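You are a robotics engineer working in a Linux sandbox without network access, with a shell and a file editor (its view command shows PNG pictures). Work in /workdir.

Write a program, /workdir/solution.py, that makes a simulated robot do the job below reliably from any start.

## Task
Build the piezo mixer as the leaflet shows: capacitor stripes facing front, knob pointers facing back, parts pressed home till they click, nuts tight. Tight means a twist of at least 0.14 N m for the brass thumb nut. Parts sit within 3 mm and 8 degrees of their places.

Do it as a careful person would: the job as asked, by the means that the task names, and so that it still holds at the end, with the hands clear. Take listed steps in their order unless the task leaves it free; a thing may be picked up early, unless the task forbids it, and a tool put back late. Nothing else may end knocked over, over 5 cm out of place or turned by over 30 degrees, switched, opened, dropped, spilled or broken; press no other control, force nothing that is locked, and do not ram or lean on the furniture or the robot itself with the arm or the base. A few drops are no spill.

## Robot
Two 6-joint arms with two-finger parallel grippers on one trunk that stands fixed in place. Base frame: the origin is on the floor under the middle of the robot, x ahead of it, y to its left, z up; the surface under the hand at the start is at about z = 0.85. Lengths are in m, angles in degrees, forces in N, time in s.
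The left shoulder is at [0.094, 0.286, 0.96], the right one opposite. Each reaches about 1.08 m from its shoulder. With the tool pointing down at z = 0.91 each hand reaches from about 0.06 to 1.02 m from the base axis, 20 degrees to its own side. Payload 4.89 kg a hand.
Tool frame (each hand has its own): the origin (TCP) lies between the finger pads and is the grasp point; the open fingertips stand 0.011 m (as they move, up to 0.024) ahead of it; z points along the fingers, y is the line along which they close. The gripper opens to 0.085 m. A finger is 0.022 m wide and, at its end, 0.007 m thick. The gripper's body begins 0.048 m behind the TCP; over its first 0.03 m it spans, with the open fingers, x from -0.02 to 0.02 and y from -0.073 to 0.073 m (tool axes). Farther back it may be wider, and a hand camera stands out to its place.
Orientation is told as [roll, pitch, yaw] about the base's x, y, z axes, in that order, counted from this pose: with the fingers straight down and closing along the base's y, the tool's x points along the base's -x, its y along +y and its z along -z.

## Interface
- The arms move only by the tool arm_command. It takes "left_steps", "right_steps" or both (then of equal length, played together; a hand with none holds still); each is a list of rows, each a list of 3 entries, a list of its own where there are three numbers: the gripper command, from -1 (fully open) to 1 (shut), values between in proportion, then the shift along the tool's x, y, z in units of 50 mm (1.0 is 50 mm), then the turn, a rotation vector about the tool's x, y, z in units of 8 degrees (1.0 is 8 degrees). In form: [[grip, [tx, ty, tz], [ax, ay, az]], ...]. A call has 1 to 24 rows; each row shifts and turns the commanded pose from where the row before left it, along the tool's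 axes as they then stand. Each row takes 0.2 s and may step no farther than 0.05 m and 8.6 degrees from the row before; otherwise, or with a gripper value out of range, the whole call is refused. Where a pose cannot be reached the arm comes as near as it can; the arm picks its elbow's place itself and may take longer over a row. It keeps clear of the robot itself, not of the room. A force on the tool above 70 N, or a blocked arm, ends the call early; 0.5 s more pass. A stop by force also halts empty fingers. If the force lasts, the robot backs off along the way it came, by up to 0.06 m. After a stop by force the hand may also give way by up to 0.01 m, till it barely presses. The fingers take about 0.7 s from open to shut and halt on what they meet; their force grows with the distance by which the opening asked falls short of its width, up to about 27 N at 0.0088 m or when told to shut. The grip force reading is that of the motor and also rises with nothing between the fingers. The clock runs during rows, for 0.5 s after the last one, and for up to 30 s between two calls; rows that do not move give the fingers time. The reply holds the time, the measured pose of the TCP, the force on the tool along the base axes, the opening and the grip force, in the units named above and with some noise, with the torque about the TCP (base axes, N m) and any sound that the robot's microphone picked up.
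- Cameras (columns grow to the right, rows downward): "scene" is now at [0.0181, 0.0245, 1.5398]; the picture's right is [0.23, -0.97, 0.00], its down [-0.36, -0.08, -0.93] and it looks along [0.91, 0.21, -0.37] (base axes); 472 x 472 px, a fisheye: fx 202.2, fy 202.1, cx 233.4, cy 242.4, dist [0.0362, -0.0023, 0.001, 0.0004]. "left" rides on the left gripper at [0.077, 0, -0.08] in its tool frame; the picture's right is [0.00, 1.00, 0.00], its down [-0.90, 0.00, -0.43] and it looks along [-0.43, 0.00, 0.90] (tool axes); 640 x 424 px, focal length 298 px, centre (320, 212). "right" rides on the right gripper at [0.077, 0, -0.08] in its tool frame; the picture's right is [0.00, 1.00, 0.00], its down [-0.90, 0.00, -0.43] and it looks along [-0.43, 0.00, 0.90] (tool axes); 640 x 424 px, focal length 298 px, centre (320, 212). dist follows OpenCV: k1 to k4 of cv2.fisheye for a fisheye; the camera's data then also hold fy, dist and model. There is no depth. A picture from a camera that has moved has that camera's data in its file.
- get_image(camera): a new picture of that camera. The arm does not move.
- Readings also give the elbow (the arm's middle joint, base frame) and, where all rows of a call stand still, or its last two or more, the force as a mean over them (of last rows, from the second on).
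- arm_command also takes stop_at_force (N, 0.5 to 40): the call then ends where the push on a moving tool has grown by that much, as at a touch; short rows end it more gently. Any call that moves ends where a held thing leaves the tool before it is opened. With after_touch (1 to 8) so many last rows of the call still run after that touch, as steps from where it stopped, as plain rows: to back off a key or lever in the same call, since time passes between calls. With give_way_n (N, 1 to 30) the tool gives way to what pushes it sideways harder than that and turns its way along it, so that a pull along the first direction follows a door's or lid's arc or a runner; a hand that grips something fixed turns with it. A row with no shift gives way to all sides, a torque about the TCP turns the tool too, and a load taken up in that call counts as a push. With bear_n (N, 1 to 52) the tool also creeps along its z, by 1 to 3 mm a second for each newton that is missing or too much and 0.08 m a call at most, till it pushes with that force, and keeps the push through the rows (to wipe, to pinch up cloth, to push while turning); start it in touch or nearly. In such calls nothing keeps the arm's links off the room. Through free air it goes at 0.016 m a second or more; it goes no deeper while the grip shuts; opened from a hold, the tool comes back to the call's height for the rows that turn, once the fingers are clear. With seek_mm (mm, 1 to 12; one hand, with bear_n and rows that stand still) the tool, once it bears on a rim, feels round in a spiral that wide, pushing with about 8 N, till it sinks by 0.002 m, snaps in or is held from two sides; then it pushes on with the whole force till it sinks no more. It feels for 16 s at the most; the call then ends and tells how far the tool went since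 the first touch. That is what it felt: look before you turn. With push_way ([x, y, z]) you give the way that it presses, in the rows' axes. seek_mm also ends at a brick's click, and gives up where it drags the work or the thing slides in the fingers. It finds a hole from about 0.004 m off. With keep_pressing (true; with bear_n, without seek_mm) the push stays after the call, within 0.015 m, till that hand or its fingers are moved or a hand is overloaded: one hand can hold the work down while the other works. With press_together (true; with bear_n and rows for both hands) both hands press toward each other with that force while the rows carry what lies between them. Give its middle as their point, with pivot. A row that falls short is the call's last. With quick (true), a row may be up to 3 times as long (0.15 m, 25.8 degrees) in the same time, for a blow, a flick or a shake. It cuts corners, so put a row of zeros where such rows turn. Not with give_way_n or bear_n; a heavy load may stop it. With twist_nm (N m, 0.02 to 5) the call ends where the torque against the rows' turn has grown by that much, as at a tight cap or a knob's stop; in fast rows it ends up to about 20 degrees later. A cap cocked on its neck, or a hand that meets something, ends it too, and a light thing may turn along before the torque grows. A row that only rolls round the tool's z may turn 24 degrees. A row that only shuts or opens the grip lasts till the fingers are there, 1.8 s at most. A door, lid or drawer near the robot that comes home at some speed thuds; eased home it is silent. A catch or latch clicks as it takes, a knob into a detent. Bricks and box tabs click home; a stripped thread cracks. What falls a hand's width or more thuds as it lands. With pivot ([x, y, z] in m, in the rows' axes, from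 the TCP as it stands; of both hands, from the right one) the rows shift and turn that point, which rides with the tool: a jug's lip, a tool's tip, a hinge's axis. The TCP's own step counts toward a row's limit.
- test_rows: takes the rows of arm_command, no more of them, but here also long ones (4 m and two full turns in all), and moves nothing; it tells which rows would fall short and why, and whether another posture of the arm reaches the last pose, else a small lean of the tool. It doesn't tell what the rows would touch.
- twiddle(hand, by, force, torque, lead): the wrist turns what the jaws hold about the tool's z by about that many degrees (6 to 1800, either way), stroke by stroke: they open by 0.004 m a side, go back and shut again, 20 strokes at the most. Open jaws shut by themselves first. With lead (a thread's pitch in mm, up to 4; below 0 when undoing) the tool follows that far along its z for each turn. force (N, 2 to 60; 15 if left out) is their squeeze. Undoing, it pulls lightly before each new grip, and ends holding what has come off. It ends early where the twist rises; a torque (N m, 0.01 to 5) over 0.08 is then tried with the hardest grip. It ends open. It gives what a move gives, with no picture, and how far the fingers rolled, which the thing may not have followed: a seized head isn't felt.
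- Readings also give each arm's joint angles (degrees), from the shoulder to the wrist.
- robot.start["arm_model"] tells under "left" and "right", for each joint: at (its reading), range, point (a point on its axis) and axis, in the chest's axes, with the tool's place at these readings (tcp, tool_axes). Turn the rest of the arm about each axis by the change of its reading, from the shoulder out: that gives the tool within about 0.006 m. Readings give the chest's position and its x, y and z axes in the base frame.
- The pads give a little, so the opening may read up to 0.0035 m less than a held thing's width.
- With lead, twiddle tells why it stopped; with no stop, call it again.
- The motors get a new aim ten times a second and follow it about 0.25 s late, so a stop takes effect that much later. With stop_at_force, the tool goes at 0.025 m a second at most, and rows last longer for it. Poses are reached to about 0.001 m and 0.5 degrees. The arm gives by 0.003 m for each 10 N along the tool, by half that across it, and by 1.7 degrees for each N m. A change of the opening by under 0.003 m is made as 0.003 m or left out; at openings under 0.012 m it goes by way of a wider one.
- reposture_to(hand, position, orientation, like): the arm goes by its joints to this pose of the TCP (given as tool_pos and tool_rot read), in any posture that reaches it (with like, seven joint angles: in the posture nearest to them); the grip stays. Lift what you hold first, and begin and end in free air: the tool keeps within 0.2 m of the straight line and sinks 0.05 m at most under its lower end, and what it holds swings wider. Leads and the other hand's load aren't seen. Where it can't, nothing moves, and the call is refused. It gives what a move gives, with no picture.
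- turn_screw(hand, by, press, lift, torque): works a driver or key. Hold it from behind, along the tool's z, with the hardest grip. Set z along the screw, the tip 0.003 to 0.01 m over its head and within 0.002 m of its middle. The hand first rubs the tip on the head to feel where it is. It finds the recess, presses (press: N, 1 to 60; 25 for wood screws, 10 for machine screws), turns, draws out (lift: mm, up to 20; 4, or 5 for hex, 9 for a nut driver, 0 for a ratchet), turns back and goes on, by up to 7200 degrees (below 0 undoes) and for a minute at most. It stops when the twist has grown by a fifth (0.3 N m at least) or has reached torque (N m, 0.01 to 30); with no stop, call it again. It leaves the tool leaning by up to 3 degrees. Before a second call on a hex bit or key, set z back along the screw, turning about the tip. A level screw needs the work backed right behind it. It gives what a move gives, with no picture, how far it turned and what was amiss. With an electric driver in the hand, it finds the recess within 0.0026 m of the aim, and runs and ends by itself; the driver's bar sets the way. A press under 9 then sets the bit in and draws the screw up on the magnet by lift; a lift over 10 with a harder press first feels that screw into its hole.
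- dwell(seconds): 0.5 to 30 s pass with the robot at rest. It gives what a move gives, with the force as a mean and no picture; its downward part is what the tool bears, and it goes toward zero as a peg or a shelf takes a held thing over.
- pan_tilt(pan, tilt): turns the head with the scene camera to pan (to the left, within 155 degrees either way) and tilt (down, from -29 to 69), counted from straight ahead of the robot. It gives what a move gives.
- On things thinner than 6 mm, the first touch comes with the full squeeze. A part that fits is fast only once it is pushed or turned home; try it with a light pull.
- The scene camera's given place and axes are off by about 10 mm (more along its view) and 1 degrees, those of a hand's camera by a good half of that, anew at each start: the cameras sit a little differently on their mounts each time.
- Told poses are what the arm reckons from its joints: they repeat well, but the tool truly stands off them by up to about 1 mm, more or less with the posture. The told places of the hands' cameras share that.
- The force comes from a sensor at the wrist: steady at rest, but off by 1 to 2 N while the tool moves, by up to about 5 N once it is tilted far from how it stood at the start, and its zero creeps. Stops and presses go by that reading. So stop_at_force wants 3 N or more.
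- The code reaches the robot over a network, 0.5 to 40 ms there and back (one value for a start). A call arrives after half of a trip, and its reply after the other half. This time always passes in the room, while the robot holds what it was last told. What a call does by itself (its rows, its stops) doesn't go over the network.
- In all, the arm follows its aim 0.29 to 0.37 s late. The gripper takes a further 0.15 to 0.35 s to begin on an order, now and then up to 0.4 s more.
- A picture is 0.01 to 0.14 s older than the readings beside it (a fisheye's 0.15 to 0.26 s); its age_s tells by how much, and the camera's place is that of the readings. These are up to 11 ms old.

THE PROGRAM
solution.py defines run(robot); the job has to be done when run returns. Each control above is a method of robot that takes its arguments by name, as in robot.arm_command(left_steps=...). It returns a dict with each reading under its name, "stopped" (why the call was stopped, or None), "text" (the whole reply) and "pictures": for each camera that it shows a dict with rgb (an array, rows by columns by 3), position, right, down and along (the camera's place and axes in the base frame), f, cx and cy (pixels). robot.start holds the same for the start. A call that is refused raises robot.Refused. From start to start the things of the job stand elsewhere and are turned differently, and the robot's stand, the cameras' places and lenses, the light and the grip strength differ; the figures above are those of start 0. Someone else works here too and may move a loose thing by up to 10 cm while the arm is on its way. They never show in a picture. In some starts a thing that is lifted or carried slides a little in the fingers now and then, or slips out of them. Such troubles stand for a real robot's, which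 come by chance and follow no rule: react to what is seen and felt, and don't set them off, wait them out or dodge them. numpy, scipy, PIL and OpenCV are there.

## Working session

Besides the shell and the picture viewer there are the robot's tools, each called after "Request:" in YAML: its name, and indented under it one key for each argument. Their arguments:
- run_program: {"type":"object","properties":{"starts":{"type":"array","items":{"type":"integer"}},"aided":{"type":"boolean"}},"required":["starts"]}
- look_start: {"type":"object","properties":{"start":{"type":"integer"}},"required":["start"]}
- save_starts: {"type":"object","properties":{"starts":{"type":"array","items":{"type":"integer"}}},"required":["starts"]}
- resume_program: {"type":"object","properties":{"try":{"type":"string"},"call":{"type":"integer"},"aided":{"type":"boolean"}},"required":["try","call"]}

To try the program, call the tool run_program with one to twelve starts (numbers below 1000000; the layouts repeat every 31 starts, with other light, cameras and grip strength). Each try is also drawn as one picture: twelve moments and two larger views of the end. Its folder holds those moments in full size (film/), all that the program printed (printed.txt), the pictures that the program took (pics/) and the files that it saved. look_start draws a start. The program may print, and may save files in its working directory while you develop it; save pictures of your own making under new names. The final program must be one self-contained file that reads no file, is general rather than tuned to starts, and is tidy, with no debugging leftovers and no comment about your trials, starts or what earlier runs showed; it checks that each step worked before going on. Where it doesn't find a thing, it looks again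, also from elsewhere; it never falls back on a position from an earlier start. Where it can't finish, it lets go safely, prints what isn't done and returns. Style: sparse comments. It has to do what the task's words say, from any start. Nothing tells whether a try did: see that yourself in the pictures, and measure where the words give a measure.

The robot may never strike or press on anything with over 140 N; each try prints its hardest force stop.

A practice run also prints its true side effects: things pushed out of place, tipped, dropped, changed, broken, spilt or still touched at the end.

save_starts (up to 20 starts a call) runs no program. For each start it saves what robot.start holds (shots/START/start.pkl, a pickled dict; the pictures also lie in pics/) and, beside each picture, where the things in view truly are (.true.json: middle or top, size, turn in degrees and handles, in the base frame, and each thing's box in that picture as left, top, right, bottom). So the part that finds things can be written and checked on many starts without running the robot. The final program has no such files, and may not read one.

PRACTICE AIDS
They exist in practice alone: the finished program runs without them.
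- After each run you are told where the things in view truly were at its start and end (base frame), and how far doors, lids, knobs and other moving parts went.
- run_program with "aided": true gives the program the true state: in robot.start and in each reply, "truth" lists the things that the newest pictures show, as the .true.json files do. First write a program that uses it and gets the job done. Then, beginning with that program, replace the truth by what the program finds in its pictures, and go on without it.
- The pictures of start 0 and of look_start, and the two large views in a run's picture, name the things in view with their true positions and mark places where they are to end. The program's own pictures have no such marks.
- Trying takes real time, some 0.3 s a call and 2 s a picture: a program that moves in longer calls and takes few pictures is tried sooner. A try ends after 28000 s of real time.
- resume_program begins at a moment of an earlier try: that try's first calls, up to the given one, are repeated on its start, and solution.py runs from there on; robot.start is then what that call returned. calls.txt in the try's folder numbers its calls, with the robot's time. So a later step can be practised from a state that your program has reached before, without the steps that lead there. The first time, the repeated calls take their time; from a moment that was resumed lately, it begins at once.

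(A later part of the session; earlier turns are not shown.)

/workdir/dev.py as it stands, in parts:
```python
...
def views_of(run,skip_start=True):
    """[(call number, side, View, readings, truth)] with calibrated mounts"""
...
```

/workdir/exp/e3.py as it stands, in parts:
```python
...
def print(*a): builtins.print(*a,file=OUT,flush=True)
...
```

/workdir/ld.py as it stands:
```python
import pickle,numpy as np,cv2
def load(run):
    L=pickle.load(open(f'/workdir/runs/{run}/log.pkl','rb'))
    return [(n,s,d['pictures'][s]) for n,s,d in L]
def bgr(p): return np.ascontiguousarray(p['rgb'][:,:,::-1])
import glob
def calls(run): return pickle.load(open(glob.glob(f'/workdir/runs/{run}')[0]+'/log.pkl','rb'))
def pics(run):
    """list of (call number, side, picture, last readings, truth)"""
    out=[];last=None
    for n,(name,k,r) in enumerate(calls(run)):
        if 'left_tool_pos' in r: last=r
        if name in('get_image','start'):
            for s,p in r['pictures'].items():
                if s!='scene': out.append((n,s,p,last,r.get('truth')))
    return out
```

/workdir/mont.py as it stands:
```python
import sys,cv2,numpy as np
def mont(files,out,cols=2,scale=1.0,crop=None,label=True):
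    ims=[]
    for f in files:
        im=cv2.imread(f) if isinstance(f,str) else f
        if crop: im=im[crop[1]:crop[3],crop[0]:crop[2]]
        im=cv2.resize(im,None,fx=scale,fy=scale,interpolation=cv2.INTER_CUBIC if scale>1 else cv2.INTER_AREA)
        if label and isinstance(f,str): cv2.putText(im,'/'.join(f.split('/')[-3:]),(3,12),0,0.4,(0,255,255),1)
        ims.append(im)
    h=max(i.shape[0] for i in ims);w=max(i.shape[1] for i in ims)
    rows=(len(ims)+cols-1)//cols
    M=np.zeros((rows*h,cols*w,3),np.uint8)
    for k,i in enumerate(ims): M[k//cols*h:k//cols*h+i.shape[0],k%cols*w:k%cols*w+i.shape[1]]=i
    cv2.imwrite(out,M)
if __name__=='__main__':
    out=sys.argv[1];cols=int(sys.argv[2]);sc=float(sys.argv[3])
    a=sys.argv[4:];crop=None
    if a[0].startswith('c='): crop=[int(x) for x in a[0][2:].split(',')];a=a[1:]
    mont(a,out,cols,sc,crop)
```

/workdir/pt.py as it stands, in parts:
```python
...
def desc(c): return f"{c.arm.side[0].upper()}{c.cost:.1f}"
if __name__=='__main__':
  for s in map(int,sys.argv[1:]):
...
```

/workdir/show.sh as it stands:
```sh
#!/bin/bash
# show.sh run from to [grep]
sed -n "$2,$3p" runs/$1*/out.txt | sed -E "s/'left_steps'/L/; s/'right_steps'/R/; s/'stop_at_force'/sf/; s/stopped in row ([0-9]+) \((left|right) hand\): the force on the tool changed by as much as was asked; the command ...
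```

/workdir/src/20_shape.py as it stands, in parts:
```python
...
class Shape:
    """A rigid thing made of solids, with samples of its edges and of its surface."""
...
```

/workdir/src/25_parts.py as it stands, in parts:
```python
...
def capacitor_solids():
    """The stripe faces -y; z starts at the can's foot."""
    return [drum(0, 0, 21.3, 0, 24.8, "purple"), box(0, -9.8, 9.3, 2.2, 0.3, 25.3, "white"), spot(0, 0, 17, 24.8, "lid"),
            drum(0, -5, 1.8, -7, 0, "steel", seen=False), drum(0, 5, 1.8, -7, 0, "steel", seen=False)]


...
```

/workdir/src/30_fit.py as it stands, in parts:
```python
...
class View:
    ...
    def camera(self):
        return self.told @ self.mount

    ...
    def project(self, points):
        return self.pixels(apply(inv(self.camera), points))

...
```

```bash
cd /workdir && grep -vE "^#[0-9]+ pic" runs/009_start1/out.txt > tmp/o1; wc -l tmp/o1; W=230 ./show.sh 009 1 150 | grep -vE "^#[0-9]+ pic|^found (nut|.* knob|.* card)" | head -120
```

```text
254 tmp/o1
#1 t6.0 r4.8  {R: 4} p[0.3595, 0.1149, 1.1297] F[0.1, 0.2, -0.2] w85.1 g0.1
#3 t8.7 r2.4  {R: 9} p[0.7201, 0.1156, 1.1295] F[1.0, -0.2, -0.6] w85.1 g0.0
#5 t10.2 r1.6  {R: 4} p[0.5801, 0.1147, 1.1293] F[-0.3, 0.1, 0.0] w85.1 g0.0
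#7 t13.8 r3.5  {R: 13} p[0.3504, -0.3799, 1.0798] F[-0.5, 0.2, -0.1] w85.1 g0.0
#8 t14.7 r1.6  {L: 1} p[0.3596, 0.4753, 1.1297] F[0.3, -0.6, 0.1] w85.1 g0.1
#10 t17.3 r2.5  {L: 9} p[0.72, 0.4753, 1.1305] F[0.1, -0.1, -0.1] w85.1 g0.2
#12 t18.9 r1.5  {L: 4} p[0.5796, 0.4755, 1.1298] F[0.5, -0.1, 0.2] w85.1 g0.1
found chassis [546.3 288.3 885.7] [ 0.  0. 10.] True 1.59 E[ 1.3  1.3 -0.1] tilt 0/0 yaw -0.7
found rack [654.2 571.7 857. ] [ 0.  0. 10.] True 1.76 E-
found panel [789.7 331.9 869.5] [ 0.  0. 10.] True 1.81 E[ 2.7  0.9 -2.5] tilt 0/0 yaw 0.4
found battery [863.3 572.5 858.5] [ 0.  0. 10.] True 1.33 E[-0.7  1.5 -0.5] tilt 0/0 yaw 0.6
found capacitor [618.6 620.3 873.1] [ 0.  0. 10.] True 0.85 E[-0.4  2.3  0.1] tilt 0/0 yaw 10.1
found capacitor [618.5 524.1 873.1] [ 0.  0. 10.] True 0.49 E[-0.5  2.1  0.1] tilt 0/0 yaw 5.1
found module [547.  547.8 861.6] [ 0.  0. 10.] True 1.92 E[-1.   1.8 -0.4] tilt 0/0 yaw -0.9
===== battery cpu 33
plan battery True [('left', (2.4), array([ -0. ,   0. ,  32.5,  -0. ,   0. , -10. ]))]
#14 t49.6 r25.2  {L: 9} p[0.8645, 0.5727, 0.9684] F[0.0, -0.3, 0.7] w36.3 g0.1
  track battery [ 0.1  0.8 -0.   0.  -0.  -0.6] found 0.8 like 1.61 2750 E[-0.7  2.3 -0.5] tilt 0/0 yaw -0.0
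#16 t52.5 r3.1  {L: 2, sf: 8} p[0.865, 0.5736, 0.9172] F[0.4, -0.3, 0.8] w36.3 g0.1
  track battery [ 0.2 -0.1 -0.   0.   0.  -0.3] found 0.75 like 1.54 4548 E[-0.5  2.2 -0.5] tilt 0/0 yaw -0.3
#18 t54.4 r2.0  {L: 1, sf: 8} p[0.865, 0.5737, 0.8927] F[0.7, -0.7, 0.7] w36.3 g0.0
#19 t56.0 r1.6  {L: 4, sf: 6} p[0.8655, 0.5725, 0.8824] F[0.1, -0.1, 0.2] w36.3 g0.1
#20 t57.5 r2.5  {L: 1} p[0.8655, 0.5725, 0.8824] F[0.6, 0.0, 0.8] w26.5 g35.7
#21 t59.0 r2.4  {L: 4} p[0.8653, 0.5726, 0.9772] F[0.1, -0.3, -0.2] w26.5 g35.2
#22 t63.8 r8.1  {L: 20} p[0.4682, 0.312, 0.977] F[-0.1, 0.0, 0.2] w26.5 g34.9
  held battery [ 0.5 -0.5  0.1 -0.3  0.8 -0.7] found 0.53 like -1.79 410 E[0.4 2.  2. ] tilt 1/2 yaw 0.1
  held battery [ 5.5  1.1  7.4 -0.5 10.7  0.8] found 0.2 like 0.0 0 E[ 4.3  1.9 -5.2] tilt 11/2 yaw -1.3
TROUBLE the battery sits askew in the fingers
#24 t65.5 r2.5  {R: 1, sf: 10} p[0.3509, -0.3803, 1.1] F[-0.4, 0.1, -0.2] w85.1 g0.1
#25 t66.4 r1.5  {R: 1} p[0.3503, -0.3793, 1.0798] F[-0.3, -0.1, -0.1] w85.1 g0.1
#26 t68.6 r3.5  {L: 7} p[0.4169, 0.0296, 0.9768] F[0.2, 0.4, -0.6] w26.5 g35.4
#27 t72.6 r5.9  {L: 3, sf: 6} p[0.418, 0.0297, 0.8949] F[0.3, 0.1, 0.2] w26.5 g34.9
#28 t74.6 r3.5  {L: 13, sf: 4} p[0.4179, 0.0295, 0.8853] F[0.1, -0.4, 1.2] w26.5 g34.9 STOP@7
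#29 t75.9 r1.5  {L: 1} p[0.4179, 0.0295, 0.8852] F[0.0, -0.3, 1.1] w36.3 g0.1
#30 t77.2 r1.4  {L: 3} p[0.418, 0.0297, 0.9696] F[-0.3, 0.1, -0.2] w36.3 g0.0
#32 t79.4 r2.0  {L: 3} p[0.401, 0.0228, 1.0656] F[0.6, 0.2, 0.1] w85.1 g0.0
found battery [418.4  31.4 858.5] [ 0.  0. 10.] True 1.42 E[-0.6  2.4 -0.5] tilt 0/0 yaw -1.1
#34 t81.1 r1.5  {L: 3} p[0.3787, 0.017, 0.9437] F[0.7, -0.4, 0.4] w85.1 g0.1
#36 t82.1 r1.0  {L: 1} p[0.3784, 0.017, 0.9697] F[0.1, -0.4, 0.2] w85.1 g0.2
#37 t85.8 r3.6  {L: 15} p[0.4158, 0.0362, 0.9533] F[-0.4, 0.6, -0.5] w85.1 g0.1
found battery [418.9  31.1 858.5] [ 0.  0. 10.] True 1.65 E[-0.1  2.1 -0.5] tilt 0/0 yaw 0.2
plan battery True [('right', (1.5), array([  0. ,   0. ,  32.5,   0. ,   0. , -10. ]))]
#39 t87.2 r1.2  {L: 1} p[0.4155, 0.0362, 0.9716] F[-0.6, 0.7, -0.6] w85.1 g0.0
#40 t90.9 r3.7  {L: 15} p[0.3996, 0.3812, 1.3502] F[-0.5, 0.2, 0.1] w85.1 g0.0
#41 t94.0 r4.0  {R: 12} p[0.4171, 0.0312, 0.9691] F[-0.4, -0.3, 0.5] w35.7 g0.1
  track battery [ 2.  -2.4 -0.  -0.   0.   0.4] found 0.71 like 1.61 3266 E[ 1.8 -0.3 -0.5] tilt 0/0 yaw 0.6
#43 t97.0 r2.5  {R: 2, sf: 8} p[0.4199, 0.0272, 0.9178] F[-0.2, -0.1, 0.2] w35.7 g0.0
  track battery [-0.4 -0.1  0.  -0.   0.  -0.2] found 0.65 like 1.65 5728 E[ 1.4 -0.3 -0.5] tilt 0/0 yaw 0.4
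#45 t98.8 r1.7  {R: 1, sf: 8} p[0.4197, 0.0282, 0.8922] F[0.0, 0.1, -0.1] w35.7 g0.1
#46 t100.4 r1.5  {R: 4, sf: 6} p[0.4185, 0.0277, 0.8829] F[-0.3, 0.2, 0.1] w35.7 g0.0
#47 t101.7 r1.6  {R: 1} p[0.4185, 0.0277, 0.883] F[0.3, 0.3, 0.5] w26.5 g34.8
#48 t103.2 r2.2  {R: 4} p[0.4183, 0.0276, 0.9784] F[-0.3, 0.7, -1.0] w26.5 g34.6
#49 t105.5 r4.2  {R: 8} p[0.4687, 0.3112, 0.9775] F[0.2, 0.1, -0.4] w26.5 g35.2
  held battery [-0.6 -1.   0.5  0.1  0.1 -0.5] found 0.65 like 1.24 8784 E[ 2.6 -0.5 -1.5] tilt 0/0 yaw 1.0
  held battery [-0.8 -1.1  1.1  0.3  3.1 -0.6] found 0.83 like 1.27 8490 E[ 3.2 -0.3 -2.2] tilt 3/0 yaw 1.0
  track chassis [ 1.4 -1.2  0.   0.  -0.  -0. ] found 0.48 like 1.66 65600 E[ 2.7  0.1 -0. ] tilt 0/0 yaw -0.7
#51 t109.2 r5.7  {R: 3, sf: 6} p[0.4669, 0.3107, 0.915] F[-0.4, 0.0, -0.7] w26.5 g34.4
  held battery [ 0.1 -0.2  0.1 -0.2  0.1  0.4] found 0.81 like 1.49 8415 E[ 3.6 -0.5 -1.6] tilt 0/3 yaw -0.3
  held battery [-0.3 -0.5  0.2  0.3 -3.1  1. ] found 0.73 like 1.43 8659 E[ 3.6 -0.8 -1.5] tilt 3/3 yaw -0.9
  track chassis [ 0.3 -0.6  0.  -0.   0.   0.3] found 0.53 like 1.64 111799 E[ 3.1 -0.5 -0. ] tilt 0/0 yaw -0.4
#53 t110.5 r2.1  {R: 1, sf: 6} p[0.4668, 0.3092, 0.9106] F[0.0, 0.2, -0.6] w26.5 g35.1
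#54 t120.2 r19.8  {R: 6, 'bear_n': 28, 'seek_mm': 4} p[0.4664, 0.3103, 0.8988] F[1.1, 1.2, 1.8] w26.5 g35.2 the right tool went since the first touch: [-0.0005, 0.001, -0.0074] heard: snap stopped in row 6 (right hand): it sank an
  pressed True [ 0.5  1.7 -1.7]
#55 t121.5 r2.2  {R: 1} p[0.4664, 0.3103, 0.8987] F[0.1, 0.3, 0.1] w33.1 g0.0
#56 t123.5 r2.0  {R: 2, sf: 8} p[0.4662, 0.3106, 0.9287] F[0.1, 0.1, -0.3] w33.1 g0.1
#57 t125.3 r1.8  {R: 2} p[0.4664, 0.3106, 0.9698] F[0.1, 0.1, -0.2] w85.1 g0.1
  track chassis [ 0.1  1.3  0.1  0.  -0.  -0.3] found 0.64 like 1.63 84786 E[ 3.1 -0.2  0.1] tilt 0/0 yaw 0.3
  seated battery [-1.9 -0.4  0.  -0.   0.  -0.4] found 0.85 like 1.59 3698 E[ 2.1  0.2 -1.9] tilt 0/0 yaw -0.1
===== capacitor cpu 38
plan capacitor True [('left', (0.3), array([ -0. ,  -0. ,  29.3,   0. ,   0. , -10. ]))]
#59 t131.8 r6.0  {R: 23} p[0.3478, -0.3802, 1.0791] F[-0.5, 0.1, 0.2] w85.1 g0.0
#60 t135.0 r3.6  {L: 12} p[0.6172, 0.5237, 0.9678] F[-0.4, -0.4, 0.4] w31.5 g0.0
  track capacitor [-0.1  0.2  0.  -0.   0.   0.2] found 0.73 like 1.33 1332 E[-0.6  2.3  0.1] tilt 0/0 yaw 5.3
#62 t137.5 r2.4  {L: 2, sf: 8} p[0.619, 0.5245, 0.9286] F[-0.1, 0.1, 0.1] w31.5 g0.1
  track capacitor [ 0.3 -0.1  0.  -0.   0.   0. ] found 0.7 like 1.37 2121 E[-0.3  2.2  0.1] tilt 0/0 yaw 5.4
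#64 t139.4 r1.9  {L: 1, sf: 8} p[0.6192, 0.5246, 0.9035] F[0.2, -0.4, 0.3] w31.5 g0.1
#65 t141.0 r2.0  {L: 4, sf: 6} p[0.6185, 0.5243, 0.8931] F[0.1, 0.5, 0.6] w31.5 g0.0
#66 t142.5 r2.2  {L: 1} p[0.6186, 0.5244, 0.8932] F[-0.2, 0.5, 0.8] w22.1 g34.9
#67 t143.8 r2.1  {L: 3} p[0.6182, 0.5244, 0.9733] F[0.0, 0.4, -0.3] w22.1 g35.1
#68 t145.9 r3.0  {L: 15} p[0.5898, 0.4367, 0.9755] F[0.6, 0.5, 0.5] w0.0 g28.2 stopped in row 7 (left hand): the held thing left the tool; the commanded pose is now the measured one
TROUBLE the capacitor slipped out of the fingers
#69 t147.4 r1.9  {L: 1, sf: 10} p[0.5897, 0.4368, 0.9958] F[0.0, 0.3, 0.5] w0.0 g28.2
#70 t148.9 r2.6  {R: 1, sf: 10} p[0.3478, -0.3803, 1.099] F[-0.4, 0.2, -0.5] w85.1 g0.1
plan capacitor True [('left', (0.4), array([  0. ,  -0. ,  29.3,  -0. ,   0. , -10. ]))]
#71 t150.8 r2.1  {L: 5} p[0.6186, 0.6205, 0.9695] F[0.1, -0.9, 0.1] w30.8 g0.1
  track capacitor [-0.   0.4  0.  -0.   0.  -0.6] found 0.78 like 1.18 1346 E[-0.4  2.8  0.1] tilt 0/0 yaw 9.4
#73 t153.3 r2.4  {L: 2, sf: 8} p[0.6186, 0.6205, 0.9278] F[0.0, -0.3, 0.8] w30.8 g0.0
  track capacitor [-0.   0.1 -0.   0.  -0.  -5. ] found 0.65 like 1.47 2203 E[-0.5  2.9  0.1] tilt 0/0 yaw 4.4
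#75 t155.2 r1.7  {L: 1, sf: 8} p[0.6189, 0.6209, 0.9033] F[0.2, -0.2, 0.8] w30.8 g0.1
#76 t156.7 r2.1  {L: 4, sf: 6} p[0.6192, 0.6209, 0.8929] F[-0.2, 0.0, 0.9] w30.8 g0.1
#77 t158.0 r1.6  {L: 1} p[0.6192, 0.6209, 0.8929] F[-0.1, 0.0, 1.1] w22.1 g34.6
#78 t159.3 r2.0  {L: 3} p[0.6189, 0.6212, 0.9743] F[0.2, 0.2, 0.0] w22.1 g34.5
#79 t163.1 r6.1  {L: 15} p[0.5337, 0.3396, 0.974] F[-0.1, 0.6, 0.0] w22.1 g34.9
  held capacitor [-0.9 -0.8  0.2 -0.7  0.2  3.9] found 0.55 like 1.37 3502 E[-0.5  2.3 -0.9] tilt 1/0 yaw -16.1
  held capacitor [-0.  -0.7 -2.5  0.  -8.3  2.4] found 0.38 like 1.37 3475 E[1.3 1.  1.6] tilt 8/0 yaw -14.3
  track chassis [-0.3  0.7 -0.   0.  -0.  -0. ] found 0.23 like 1.02 97821 E[2.8 0.5 0.1] tilt 0/0 yaw 0.3
found chassis [544.  290.2 885.8] [ 0.  0. 10.] True 1.27 E[-1.   2.2  0.1] tilt 0/0 yaw 0.3
found capacitor [617.1 442.6 860.6] [10.   0.4 -0. ] True 1.11 E[ 3.1 -3.4 -0.4] tilt 90/90 yaw -86.8
#81 t165.1 r2.9  {L: 1} p[0.5315, 0.3399, 0.9739] F[0.5, 0.6, 0.2] w22.1 g35.3
  held capacitor [ 0.3 -0.2  0.2  0.1 -0.  -0.9] found 0.55 like 1.38 3502 E[-0.3  1.8 -0.3] tilt 0/1 yaw -15.7
  held capacitor [ 0.9  0.4 -1.9  0.3 -8.4 -3.6] found 0.32 like 1.42 3411 E[1.2 0.4 1.8] tilt 8/1 yaw -12.6
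  track chassis [ 0.6  0.   0.1 -0.   0.   0.1] found 0.65 like 1.32 94916 E[-0.4  2.2  0.2] tilt 0/0 yaw 0.4
#83 t168.5 r5.7  {L: 2, sf: 6} p[0.5312, 0.3399, 0.9172] F[-0.3, 0.2, 0.7] w22.1 g34.9
  held capacitor [-0.9 -0.1  0.5  0.3  0.5 -2.9] found 0.52 like 0.72 3512 E[-1.5  3.1 -1.4] tilt 1/1 yaw -12.6
  held capacitor [-8.1  0.4  7.  -0.  -3.8 -8.8] found 0.43 like 0.92 3113 E[-7.6  5.5 -7.9] tilt 4/1 yaw -6.5
  track chassis [-0.6  0.2  0.1  0.   0.  -0.1] found 0.52 like 1.22 157763 E[-1.   2.4  0.3] tilt 0/0 yaw 0.2
#85 t169.8 r2.3  {L: 1, sf: 6} p[0.5312, 0.3399, 0.9135] F[-0.2, -0.4, 0.8] w22.1 g35.0
#86 t179.5 r17.3  {L: 6, 'bear_n': 28, 'seek_mm': 4} p[0.5332, 0.3402, 0.9069] F[-0.9, 0.2, 4.0] w21.6 g35.4 the left tool went since the first touch: [0.0022, 0.0006, -0.004] stopped in row 6 (left hand): it sank and bears again,
  pressed False [ 0.4 -0.3  2.5]
#87 t180.8 r2.1  {L: 1} p[0.5331, 0.3403, 0.9059] F[-0.3, -0.3, 0.4] w28.3 g0.2
#88 t182.7 r1.4  {L: 2, sf: 8} p[0.5337, 0.3403, 0.9359] F[0.2, 0.2, 0.1] w28.3 g0.1
#89 t184.2 r1.2  {L: 1} p[0.5337, 0.3402, 0.9359] F[0.3, 0.0, 0.1] w0.0 g25.0
```

```bash
cd /workdir && W=210 ./show.sh 009 151 330 | grep -vE "^#[0-9]+ pic|^found (nut|.* knob|.* card)|^#[0-9]+ t[0-9.]+ r[0-9.]+  \{[LR]: [0-9]+\}.*g[0-9.]+$" | head -70; cat > pv.py <<'EOF'
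"pv.py run n[:x0,y0,x1,y1] ... : montage of a run's pictures by call number"
from dev import *
def show(ims,cols=3,name='a'):
    h=max(i.shape[0] for i in ims);w=max(i.shape[1] for i in ims);ims=[np.pad(i,((0,h-i.shape[0]),(0,w-i.shape[1]),(0,0))) for i in ims]
    cols=min(cols,len(ims));ims+=[ims[0]*0]*(-len(ims)%cols)
    cv2.imwrite(f'/workdir/tmp/{name}.png',np.vstack([np.hstack(ims[i:i+cols]) for i in range(0,len(ims),cols)]))
if __name__=='__main__':
    P={n:p for n,s,p,_,_ in pics(sys.argv[1])};ims=[]
    for a in sys.argv[2:]:
        n,*c=a.split(':');im=bgr(P[int(n)])
        if c: x0,y0,x1,y1=(200,100,440,300) if c[0]=='c' else map(int,c[0].split(','));im=im[y0:y1,x0:x1]
        im=cv2.resize(im,None,fx=420/im.shape[1],fy=420/im.shape[1],interpolation=cv2.INTER_CUBIC if c else cv2.INTER_AREA);cv2.putText(im,n,(3,14),0,.5,(255,255,255));ims.append(im)
    show(ims)
EOF
python pv.py 009_start1 23:c 50:c 72:c 74:c 80:c 84:c
```

```text
#90 t185.2 r0.9  {L: 1, sf: 6} p[0.5319, 0.3421, 0.9304] F[0.0, -0.6, 0.5] w0.0 g24.8
#91 t187.9 r4.3  {L: 10, 'bear_n': 40} p[0.5316, 0.3417, 0.9002] F[-10.8, 1.1, 38.7] w0.0 g25.3
  tapped False -23.911635885046078
#92 t189.8 r2.9  {L: 2, sf: 8} p[0.5319, 0.3414, 0.915] F[0.0, 0.2, -0.2] w0.0 g24.8
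  track chassis [ 0.2 -0.   0.1 -0.   0.  -0. ] found 0.64 like 1.2 99395 E[-0.8  2.3  0.3] tilt 0/0 yaw 0.2
  seated capacitor [-0.8 -0.3  0.   0.   0.  20.1] found 0.14 like -1.54 1530 E[-27.7  12.9   1.8] tilt 0/103 yaw 73.1
TROUBLE the capacitor isn't in its seat
#95 t192.9 r1.6  {L: 1, sf: 10} p[0.5327, 0.3419, 0.9898] F[-0.3, 0.4, -0.1] w85.1 g0.0
#96 t194.4 r1.4  {R: 1, sf: 10} p[0.3478, -0.38, 1.1188] F[-0.2, 0.2, -0.2] w85.1 g0.1
found capacitor [557.7 329.7 882.2] [-4.7  8.3 -2.9] False 1.46 E[-0.3  1.7  0.2] tilt 106/103 yaw 80.9
found capacitor [559.9 329.2 877.5] [ 1.4  9.9 -0. ] True 1.32 E[ 1.9  1.2 -4.5] tilt 90/103 yaw 83.3
plan capacitor True [('left', (0.4), array([ 16.3,  -1.4,   0.5, -10. ,   0.9,   0. ])), ('right', (6.7), array([ -1.7,   0. ,  39.7,   0.9,   0. , -10. ]))]
  track capacitor [ -0.2   0.   -0.   12.5 -25.4  -0.3] found 0.69 like 1.14 1336 E[ 3.  -3.3 -0.5] tilt 90/90 yaw -87.2
plan capacitor True [('left', (0.2), array([15.4,  5.6,  0.5, -9.4, -3.4,  0. ])), ('right', (6.0), array([ -1.6,  -0.6,  39.7,   0.8,   0.3, -10. ]))]
  track capacitor [-0.3  0.1 -0.1 -5.7 11.8 -0.4] found 0.65 like 1.15 1337 E[ 2.7 -3.2 -0.5] tilt 90/90 yaw -87.5
plan capacitor True [('left', (0.2), array([16. ,  2.8,  0.5, -9.8, -1.7,  0. ])), ('right', (6.2), array([ -1.7,  -0.3,  39.7,   0.9,   0.2, -10. ]))]
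  track capacitor [-0.1  0.4 -0.1  2.1 -4.2 -0.2] found 0.68 like 1.18 1341 E[ 2.7 -2.8 -0.6] tilt 90/90 yaw -87.8
#112 t219.9 r3.3  {L: 2, sf: 8} p[0.6185, 0.4347, 0.9117] F[0.3, 0.1, 0.7] w31.3 g0.1
  track capacitor [-0.  -0.6  0.  -2.8  5.8  0.5] found 0.65 like 0.95 2374 E[ 2.6 -3.4 -0.5] tilt 90/90 yaw -87.3
#114 t221.8 r1.9  {L: 1, sf: 8} p[0.6214, 0.4355, 0.887] F[0.0, -0.3, 0.3] w31.3 g0.2
#115 t223.3 r1.6  {L: 4, sf: 6} p[0.6215, 0.4354, 0.8765] F[0.2, -0.1, 0.5] w31.3 g0.1
  held capacitor [ -0.4   0.4  -0.1 -13.8   0.1   0.9] found 0.44 like 0.43 5079 E[ 1.7  3.4 -4.4] tilt 45/135 yaw 5.5
  held capacitor [-11.4  -0.6  -6.8  -4.3  -5.9   0.3] found 0.31 like 0.93 5515 E[0.6 1.1 8.7] tilt 39/135 yaw 5.8
#123 t242.8 r2.7  {R: 2, sf: 6} p[0.42, -0.0378, 0.9719] F[-1.3, 0.4, 0.1] w34.7 g0.0
#124 t244.9 r3.0  {R: 2, sf: 5} p[0.4192, -0.0101, 0.9502] F[-1.3, 0.4, 0.7] w34.7 g0.0
#127 t250.8 r4.2  {L: 3, sf: 8} p[0.4187, 0.0728, 0.9761] F[-0.7, 1.0, -1.1] w35.2 g0.0
  held capacitor [ 0.6 -0.5 -0.4 -0.1  0.2 -7.4] found 0.36 like 0.75 4446 E[ 0.1 -1.5 -6.4] tilt 0/178 yaw -65.8
  held capacitor [-3.  -0.8  3.8  0.6  3.   2.5] found 0.41 like 0.82 4191 E[  3.9   0.7 -10.2] tilt 3/178 yaw 15.7
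  track chassis [ 0.8 -0.4  0.  -0.  -0.  -0.1] found 0.26 like 1.28 87311 E[-0.   1.9  0.4] tilt 0/0 yaw 0.2
found chassis [548.1 287.7 885.8] [ 0.  0. 10.] True 1.62 E[ 3.1 -0.3  0.1] tilt 0/0 yaw 0.3
  held capacitor [-0.2  0.3 -0.1  0.5 -0.   1.9] found 0.37 like 0.66 4454 E[ 0.4 -1.3 -5.9] tilt 1/178 yaw 68.7
  held capacitor [-0.5  0.4  2.   0.  23.  -0.6] found 0.39 like 1.17 4205 E[ 4.1  0.5 -8.7] tilt 23/178 yaw 13.4
  track chassis [-0.   0.2  0.   0.  -0.   0. ] found 0.64 like 1.67 87677 E[ 3.1 -0.1  0.1] tilt 0/0 yaw 0.3
#134 t263.7 r4.6  {R: 2, sf: 6} p[0.5346, 0.3386, 0.9269] F[0.3, 0.4, -0.5] w21.6 g35.1
  held capacitor [-0.6  0.2 -0.5 -1.  -0.1 -1.8] found 0.37 like 0.55 4447 E[ 0.9 -0.7 -5.7] tilt 1/177 yaw -85.8
  held capacitor [ 2.2 -0.3 -0.3 -0.6 26.2 -4.6] found 0.41 like 1.02 4305 E[ 2.1 -0.3 -7.1] tilt 26/177 yaw 14.3
  track chassis [-0.3 -0.1  0.1  0.  -0.   0. ] found 0.59 like 1.53 147437 E[ 2.8 -0.2  0.1] tilt 0/0 yaw 0.3
#136 t265.0 r1.7  {R: 1, sf: 6} p[0.5325, 0.3392, 0.9225] F[-0.1, 0.6, 0.4] w21.6 g34.3
#137 t282.7 r37.5  {R: 6, 'bear_n': 28, 'seek_mm': 4} p[0.5333, 0.3384, 0.9146] F[1.5, 2.3, 8.0] w21.6 g34.8 the right tool went since the first touch: [0.0006, -0.0007, -0.0015]
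  pressed False [ 0.3 -0.2  1.4]
#139 t286.4 r1.7  {R: 1, sf: 8} p[0.5322, 0.3384, 0.9339] F[0.0, 0.6, -0.1] w28.3 g0.0
#141 t288.7 r1.6  {R: 1, sf: 6} p[0.5321, 0.3382, 0.9302] F[0.4, 0.6, 1.4] w0.0 g24.8
#142 t291.4 r6.4  {R: 10, 'bear_n': 40} p[0.5324, 0.3384, 0.9256] F[-2.1, -4.0, 40.9] w0.0 g25.1
  tapped False 1.7179416498310784
TROUBLE the capacitor didn't click home
#143 t293.8 r5.6  {L: 1, sf: 10} p[0.4006, 0.3809, 1.3693] F[0.3, -0.6, 0.1] w35.2 g0.1
#144 t295.3 r3.5  {R: 1, sf: 10} p[0.5318, 0.3383, 0.9257] F[2.4, 1.1, 5.8] w0.0 g24.7
#145 t297.8 r5.2  {R: 2, sf: 15} p[0.5309, 0.3373, 0.9654] F[0.1, 0.7, -0.3] w0.0 g24.9
found capacitor [559.3 330.1 880.2] [2.1 9.8 0. ] True 1.49 E[ 0.3  2.1 -0.8] tilt 90/93 yaw 87.2
found capacitor [865.4 733.8 866.2] [ 0.  0. 10.] True 1.34 E[306.4 405.8 -14.8] tilt 0/93 yaw -29.6
plan capacitor True [('left', (1.4), array([ 3.8, 21.4,  0.5, -1.7, -9.8,  0. ])), ('right', (6.1), array([-0.6, -3.3, 39.5,  0.3,  1.7, -9.8]))]
  track capacitor [  1.6   0.5  -2.7 -38.3 -13.4   0.2] found 0.67 like 1.52 1493 E[ 1.9  2.5 -3.5] tilt 90/93 yaw 87.4
plan capacitor True [('left', (2.1), array([-12.1,  21. ,   0.5,   5. ,  -8.7,   0. ])), ('right', (7.4), array([-2.6,  2.2, 39.5,  1.3, -1.1, -9.8]))]
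  track capacitor [-0.3 -0.5  0.6 -9.8 -3.5  0.8] found 0.63 like 1.52 1523 E[ 1.5  2.1 -2.9] tilt 90/93 yaw 88.2
#156 t338.3 r4.5  {L: 2, sf: 8} p[0.5491, 0.3359, 0.937] F[-0.2, 0.1, 0.7] w31.3 g0.1
  track capacitor [ 0.8 -0.5 -0.3  5.8  2.2  1.6] found 0.63 like 1.57 2059 E[ 2.3  1.8 -3.3] tilt 90/93 yaw 89.8
#158 t340.2 r3.5  {L: 1, sf: 8} p[0.5533, 0.3287, 0.9116] F[-0.1, 0.0, 0.5] w31.3 g0.0
#159 t341.7 r2.7  {L: 4, sf: 6} p[0.5523, 0.3276, 0.902] F[-0.1, 0.1, 0.1] w31.3 g0.1
  held capacitor [-5.8  0.2 -0.1 -4.2 -0.  -0.5] found 0.35 like 0.81 4348 E[ 2.  -7.1  3.4] tilt 45/48 yaw 5.6
  held capacitor [-0.9  0.3 -3.4 -5.2  6.4  0.2] found 0.52 like 0.81 4244 E[ 2.1 -1.9  1.6] tilt 52/48 yaw 8.2
#166 t354.0 r3.0  {R: 2, sf: 6} p[0.4168, -0.0391, 0.9729] F[-0.7, 0.8, 0.7] w35.7 g0.1
#167 t356.1 r4.2  {R: 2, sf: 5} p[0.42, -0.0144, 0.9462] F[-0.5, 0.5, 0.7] w35.7 g0.1
#170 t362.1 r5.4  {L: 2, sf: 8} p[0.4213, 0.0721, 0.977] F[-0.6, 1.0, -0.9] w35.7 g0.1
  held capacitor [ 1.9  1.3 -0.1  0.6 -0.1 -2.1] found 0.54 like 1.09 3993 E[ 2.4 -1.5  1.5] tilt 0/4 yaw 10.5
  held capacitor [ 3.7  1.6  1.4 -0.6  6.8  0.9] found 0.51 like 1.06 4141 E[ 3.2 -2.   0.4] tilt 7/4 yaw 7.6
  track chassis [-1.3 -0.2  0.   0.   0.   0. ] found 0.66 like 1.56 101375 E[ 1.6 -0.4  0.2] tilt 0/0 yaw 0.4
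#175 t373.2 r5.7  {R: 2, sf: 6} p[0.5289, 0.3402, 0.9269] F[0.6, 0.4, -0.3] w21.6 g35.3
  held capacitor [-0.  -0.1  0.6 -0.  -0.1  0.3] found 0.59 like 1.06 3956 E[ 1.8 -0.9  1.1] tilt 0/4 yaw 9.9
  held capacitor [-1.7  1.2  1.9 -0.3 -1.5 -5. ] found 0.45 like 1.21 3769 E[ 0.3 -1.5 -0.4] tilt 2/4 yaw 15.0
  track chassis [-0.2 -0.3  0.  -0.   0.  -0. ] found 0.61 like 1.56 158057 E[ 1.4 -0.7  0.2] tilt 0/0 yaw 0.3
```

View /workdir/tmp/a.png

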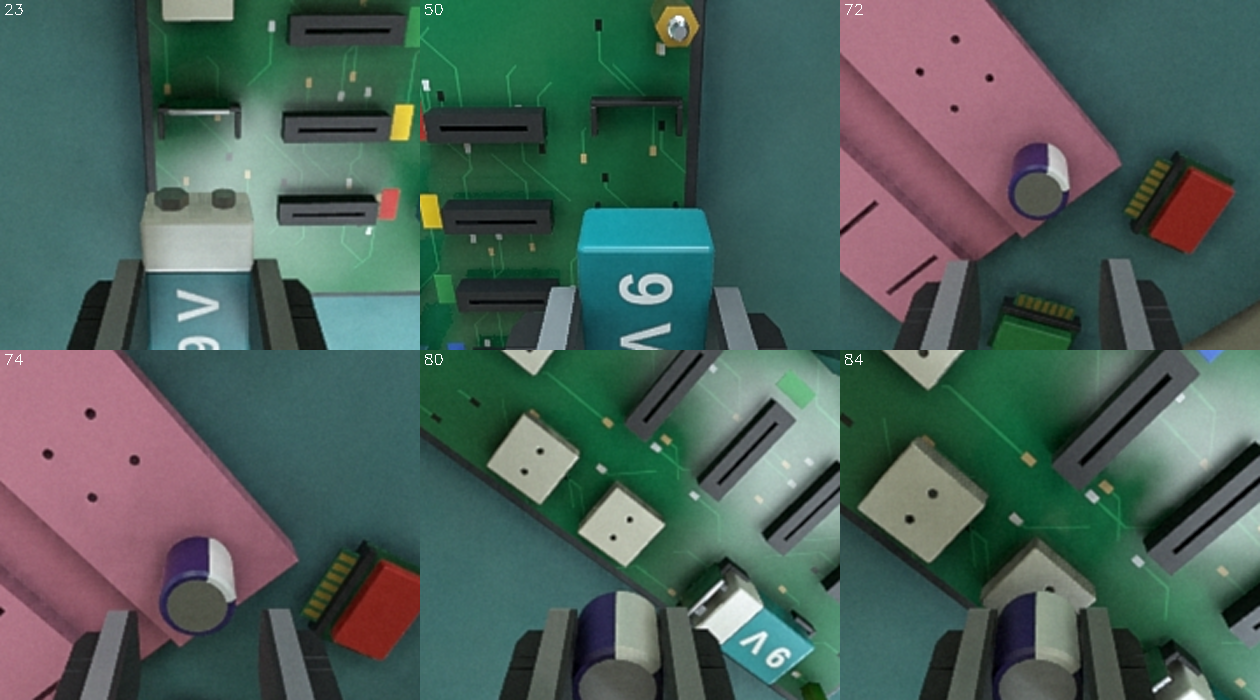

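```bash
cd /workdir && cat > tmp/d2.py <<'EOF'
from pv import *
run='009_start1';V={n:(v,t,r) for n,s,v,r,t in views_of(run)};sh=Shape(capacitor_solids(),1.5,3);ims=[]
for n in (61,63,74,80,84,111,113,155,157,176):
    if n not in V: print('no',n);continue
    v,T,r=V[n];c=[t for t in T if 'capac' in t['name']];t=min(c,key=lambda t:np.linalg.norm(t['centre']-v.camera[:3,3]))
    print(n,t['centre'],t['yaw'],t['tilt'],t['size'],r['left_tool_rot'])
    p=v.project(np.array(t['centre']));k=18e-3*v.f/np.linalg.norm(t['centre']-v.camera[:3,3])*1.35
    M=np.array([[k/125,0,p[0]-k],[0,k/125,p[1]-k]]);im=cv2.warpAffine(v.rgb[:,:,::-1],M,(250,250),flags=cv2.INTER_CUBIC|cv2.WARP_INVERSE_MAP)
    ims.append(np.uint8(np.clip(im*1.3,0,255)))
show(ims,5)
EOF
PYTHONPATH=/workdir:$PYTHONPATH python tmp/d2.py
```

```text
61 [0.619, 0.522, 0.873] -90.0 0 [0.022, 0.022, 0.032] [-0.1, 0.2, 4.9]
63 [0.619, 0.522, 0.873] -90.0 0 [0.022, 0.022, 0.032] [-0.1, 0.2, 5.4]
74 [0.619, 0.618, 0.873] -90.0 0 [0.022, 0.022, 0.032] [0.1, 0.2, 49.3]
80 [0.534, 0.338, 0.955] 35.0 0 [0.022, 0.022, 0.032] [-0.2, -0.3, 153.2]
84 [0.532, 0.338, 0.898] 39.0 1 [0.022, 0.022, 0.032] [-0.7, -0.2, 156.9]
111 [0.558, 0.328, 0.882] 115.0 103 [0.022, 0.022, 0.032] [1.3, 0.3, 115.1]
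113 [0.558, 0.328, 0.882] 115.0 103 [0.022, 0.022, 0.032] [-3.2, -0.1, 115.5]
155 [0.559, 0.328, 0.881] 112.0 93 [0.022, 0.022, 0.032] [1.3, 0.2, 19.2]
157 [0.559, 0.328, 0.881] 112.0 93 [0.022, 0.022, 0.032] [-8.9, -0.1, 20.5]
176 [0.532, 0.339, 0.896] 13.0 4 [0.022, 0.022, 0.032] [-0.2, 0.2, -0.1]
```

View /workdir/tmp/a.png

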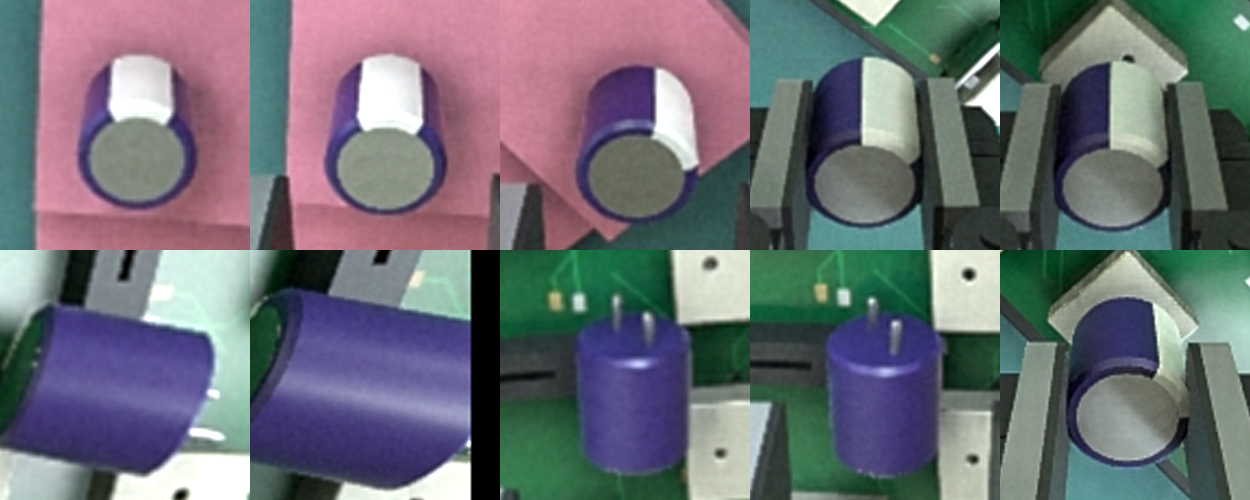

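```bash
cd /workdir && grep -n "#176" runs/009_start1/out.txt | cut -c1-20; W=250 ./show.sh 009 276 400 | grep -vE "^found (nut|.* knob|.* card)|^#[0-9]+ t[0-9.]+ r[0-9.]+  \{[LR]: [0-9]+\}.*g[0-9.]+$" | head -40; grep -E "^#(14[0-9]|15[0-2]) pic" runs/009_start1/out.txt
```

```text
277:#176 pic right r
#175 t373.2 r5.7  {R: 2, sf: 6} p[0.5289, 0.3402, 0.9269] F[0.6, 0.4, -0.3] w21.6 g35.3
#176 pic right r1.3
  held capacitor [-0.  -0.1  0.6 -0.  -0.1  0.3] found 0.59 like 1.06 3956 E[ 1.8 -0.9  1.1] tilt 0/4 yaw 9.9
  held capacitor [-1.7  1.2  1.9 -0.3 -1.5 -5. ] found 0.45 like 1.21 3769 E[ 0.3 -1.5 -0.4] tilt 2/4 yaw 15.0
  track chassis [-0.2 -0.3  0.  -0.   0.  -0. ] found 0.61 like 1.56 158057 E[ 1.4 -0.7  0.2] tilt 0/0 yaw 0.3
#177 t374.6 r2.6  {R: 1, sf: 6} p[0.5285, 0.3398, 0.9231] F[1.1, 0.5, 0.3] w21.6 g34.9
#178 t385.8 r25.2  {R: 6, 'bear_n': 28, 'seek_mm': 4} p[0.5197, 0.3428, 0.9079] F[-0.6, -0.4, 2.3] w21.6 g34.6 the right tool went since the first touch: [-0.0087, 0.003, -0.0151] stopped in row 6 (right hand): it sank and bears again, or is held fro
  pressed False [-6.6  5.4 -5.5]
#180 t389.7 r2.2  {R: 1, sf: 8} p[0.5201, 0.3431, 0.9355] F[0.2, 0.6, -0.7] w28.3 g0.1
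#182 t392.4 r1.7  {R: 1, sf: 6} p[0.5284, 0.3401, 0.9296] F[0.2, 0.8, 0.0] w0.0 g24.9
#183 t395.1 r5.2  {R: 10, 'bear_n': 40} p[0.5288, 0.34, 0.9004] F[-2.7, -6.4, 38.3] w0.0 g25.0
  tapped False -23.21160841080827
#184 t397.0 r4.5  {R: 2, sf: 8} p[0.529, 0.3404, 0.907] F[-0.1, 0.4, -0.3] w0.0 g25.2
#186 pic right r0.9
  track chassis [-0.2  0.   0.1 -0.   0.  -0. ] found 0.67 like 1.48 111387 E[ 1.3 -0.7  0.3] tilt 0/0 yaw 0.3
  seated capacitor [-2.7 -5.  -0.   0.   0.  11.6] found 0.18 like -1.35 1618 E[116.5 -77.9  22.7] tilt 0/90 yaw 20.2
TROUBLE the capacitor isn't in its seat
#187 t400.5 r1.9  {L: 1, sf: 10} p[0.4022, 0.38, 1.3695] F[0.2, -0.1, -0.7] w35.7 g0.1
#188 t402.0 r1.6  {R: 1, sf: 10} p[0.525, 0.3406, 0.9902] F[0.4, 0.5, -0.5] w84.9 g0.1
#192 pic left r1.0
#194 pic left r1.0
found capacitor [840.9 732.1 866.2] [ 0.  0. 10.] True 1.13 E[426.9 321.1   5.2] tilt 0/90 yaw -60.9
TROUBLE there is no way to take the capacitor
#149 pic left r0.9
#151 pic left r0.9
```

```bash
cd /workdir && python pv.py 009_start1 149 151 192 194 186 121
```

```text
(no output)
```

View /workdir/tmp/a.png

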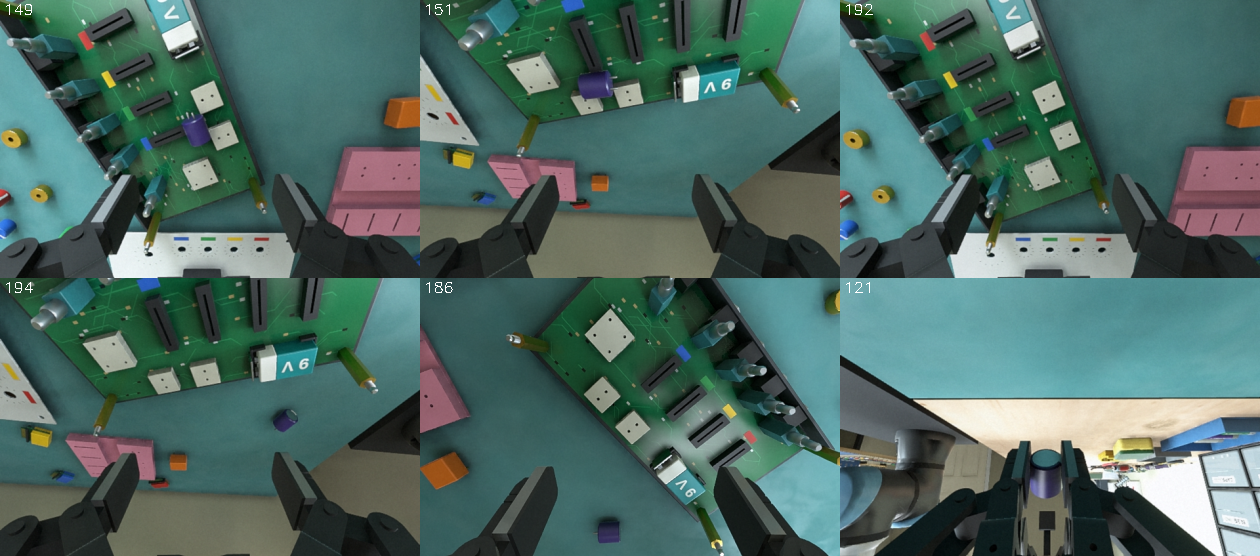

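```bash
cd /workdir && grep -nE "seek|twiddle|^==|nut|panel" runs/006_start0/out.txt | sed -E "s/'left_steps'/L/; s/'right_steps'/R/; s/the commanded pose.*//; s/the (left|right) tool went since the first touch/went/" | cut -c1-330 | tail -32
```

```text
2:===== battery
56:===== cap0
114:===== module
149:#96 t136.3  {L: 6, 'bear_n': 22, 'seek_mm': 4} p[0.7267, 0.189, 0.9025] F[0.2, 1.3, 1.4] w28.1 g26.9 went: [-0.0012, -0.0015, -0.0065] heard: snap stopped in row 6 (left hand): it sank and bears again, or is held from two sides; 
156:===== yellow
247:===== green
306:#200 t296.6  {L: 6, 'bear_n': 22, 'seek_mm': 4} p[0.6352, 0.1823, 0.914] F[-1.6, 0.1, 0.2] w12.0 g27.0 went: [-0.0014, -0.0006, -0.0055] heard: snap stopped in row 6 (left hand): it sank and bears again, or is held from two sides; 
313:===== red
378:===== blue
444:===== panel
482:===== nut0
497:panel fit [ 0.1 -0.7 58.2 -0.3  0.2 -0.1] 0.81
502:panel fit [-0.  -1.2 59.1 -0.3  0.  -0.2] 0.77
515:#335 t542.8 twiddle {'hand': 'left', 'by': 720, 'lead': 0.8, 'torque': 0.2} p[0.5233, 0.1249, 0.942] F[-0.5, 1.3, 0.1] w31.2 g0.0 fingers rolled: 720.0 strokes: 5
517:#336 t594.6 twiddle {'hand': 'left', 'by': 720, 'lead': 0.8, 'torque': 0.2} p[0.5232, 0.1247, 0.9411] F[0.4, 1.4, 0.6] w31.2 g0.1 fingers rolled: 720.0 strokes: 5
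519:#337 t645.1 twiddle {'hand': 'left', 'by': 720, 'lead': 0.8, 'torque': 0.2} p[0.5228, 0.1243, 0.94] F[0.1, 0.8, 0.0] w31.2 g0.0 fingers rolled: 720.0 strokes: 5
521:#338 t681.5 twiddle {'hand': 'left', 'by': 720, 'lead': 0.8, 'torque': 0.2} p[0.5229, 0.1243, 0.9395] F[-0.6, 1.6, 0.7] w31.2 g0.0 fingers rolled: 179.0 strokes: 4 stopped: the twist at the wrist rose to the torque asked for
528:===== nut1
543:panel fit [ 0.1 -0.4 56.9 -0.1  0.   0.2] 0.72
548:panel fit [ 0.1 -0.4 57.  -0.2  0.1  0.2] 0.71
553:#356 t750.1 twiddle {'hand': 'left', 'by': 720, 'lead': 1.5, 'torque': 0.2} p[0.7569, 0.1128, 0.9453] F[-0.7, 1.7, 0.9] w31.2 g0.1 fingers rolled: 720.0 strokes: 5
555:#357 t801.6 twiddle {'hand': 'left', 'by': 720, 'lead': 1.5, 'torque': 0.2} p[0.757, 0.1126, 0.9442] F[-0.6, 0.9, 0.2] w31.2 g0.0 fingers rolled: 720.0 strokes: 5
557:#358 t852.6 twiddle {'hand': 'left', 'by': 720, 'lead': 1.5, 'torque': 0.2} p[0.7573, 0.1131, 0.9425] F[-0.8, 1.3, 0.6] w31.2 g0.1 fingers rolled: 720.0 strokes: 5
559:#359 t876.1 twiddle {'hand': 'left', 'by': 720, 'lead': 1.5, 'torque': 0.2} p[0.7573, 0.1129, 0.9424] F[-1.3, 0.9, 0.4] w31.2 g0.0 fingers rolled: 79.0 strokes: 3 stopped: the twist at the wrist rose to the torque asked for
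566:===== kred
581:panel fit [ 0.8  0.  58.4  0.   0.1  0.1] 0.72
586:panel fit [ 0.6 -0.2 57.7 -0.1  0.   0.2] 0.67
622:===== kyellow
638:panel fit [ 0.2 -0.3 59.5  0.2  0.1  0.2] 0.83
643:panel fit [ 0.3 -0.2 59.   0.1  0.1  0.2] 0.8
647:#412 t950.6  {L: 6, 'bear_n': 22, 'seek_mm': 4} p[0.5954, 0.1357, 0.9374] F[-0.7, 2.4, 2.0] w19.2 g27.1 went: [-0.002, -0.0018, -0.014] heard: snap stopped in row 6 (left hand): it sank and bears again, or is held from two sides; 
```

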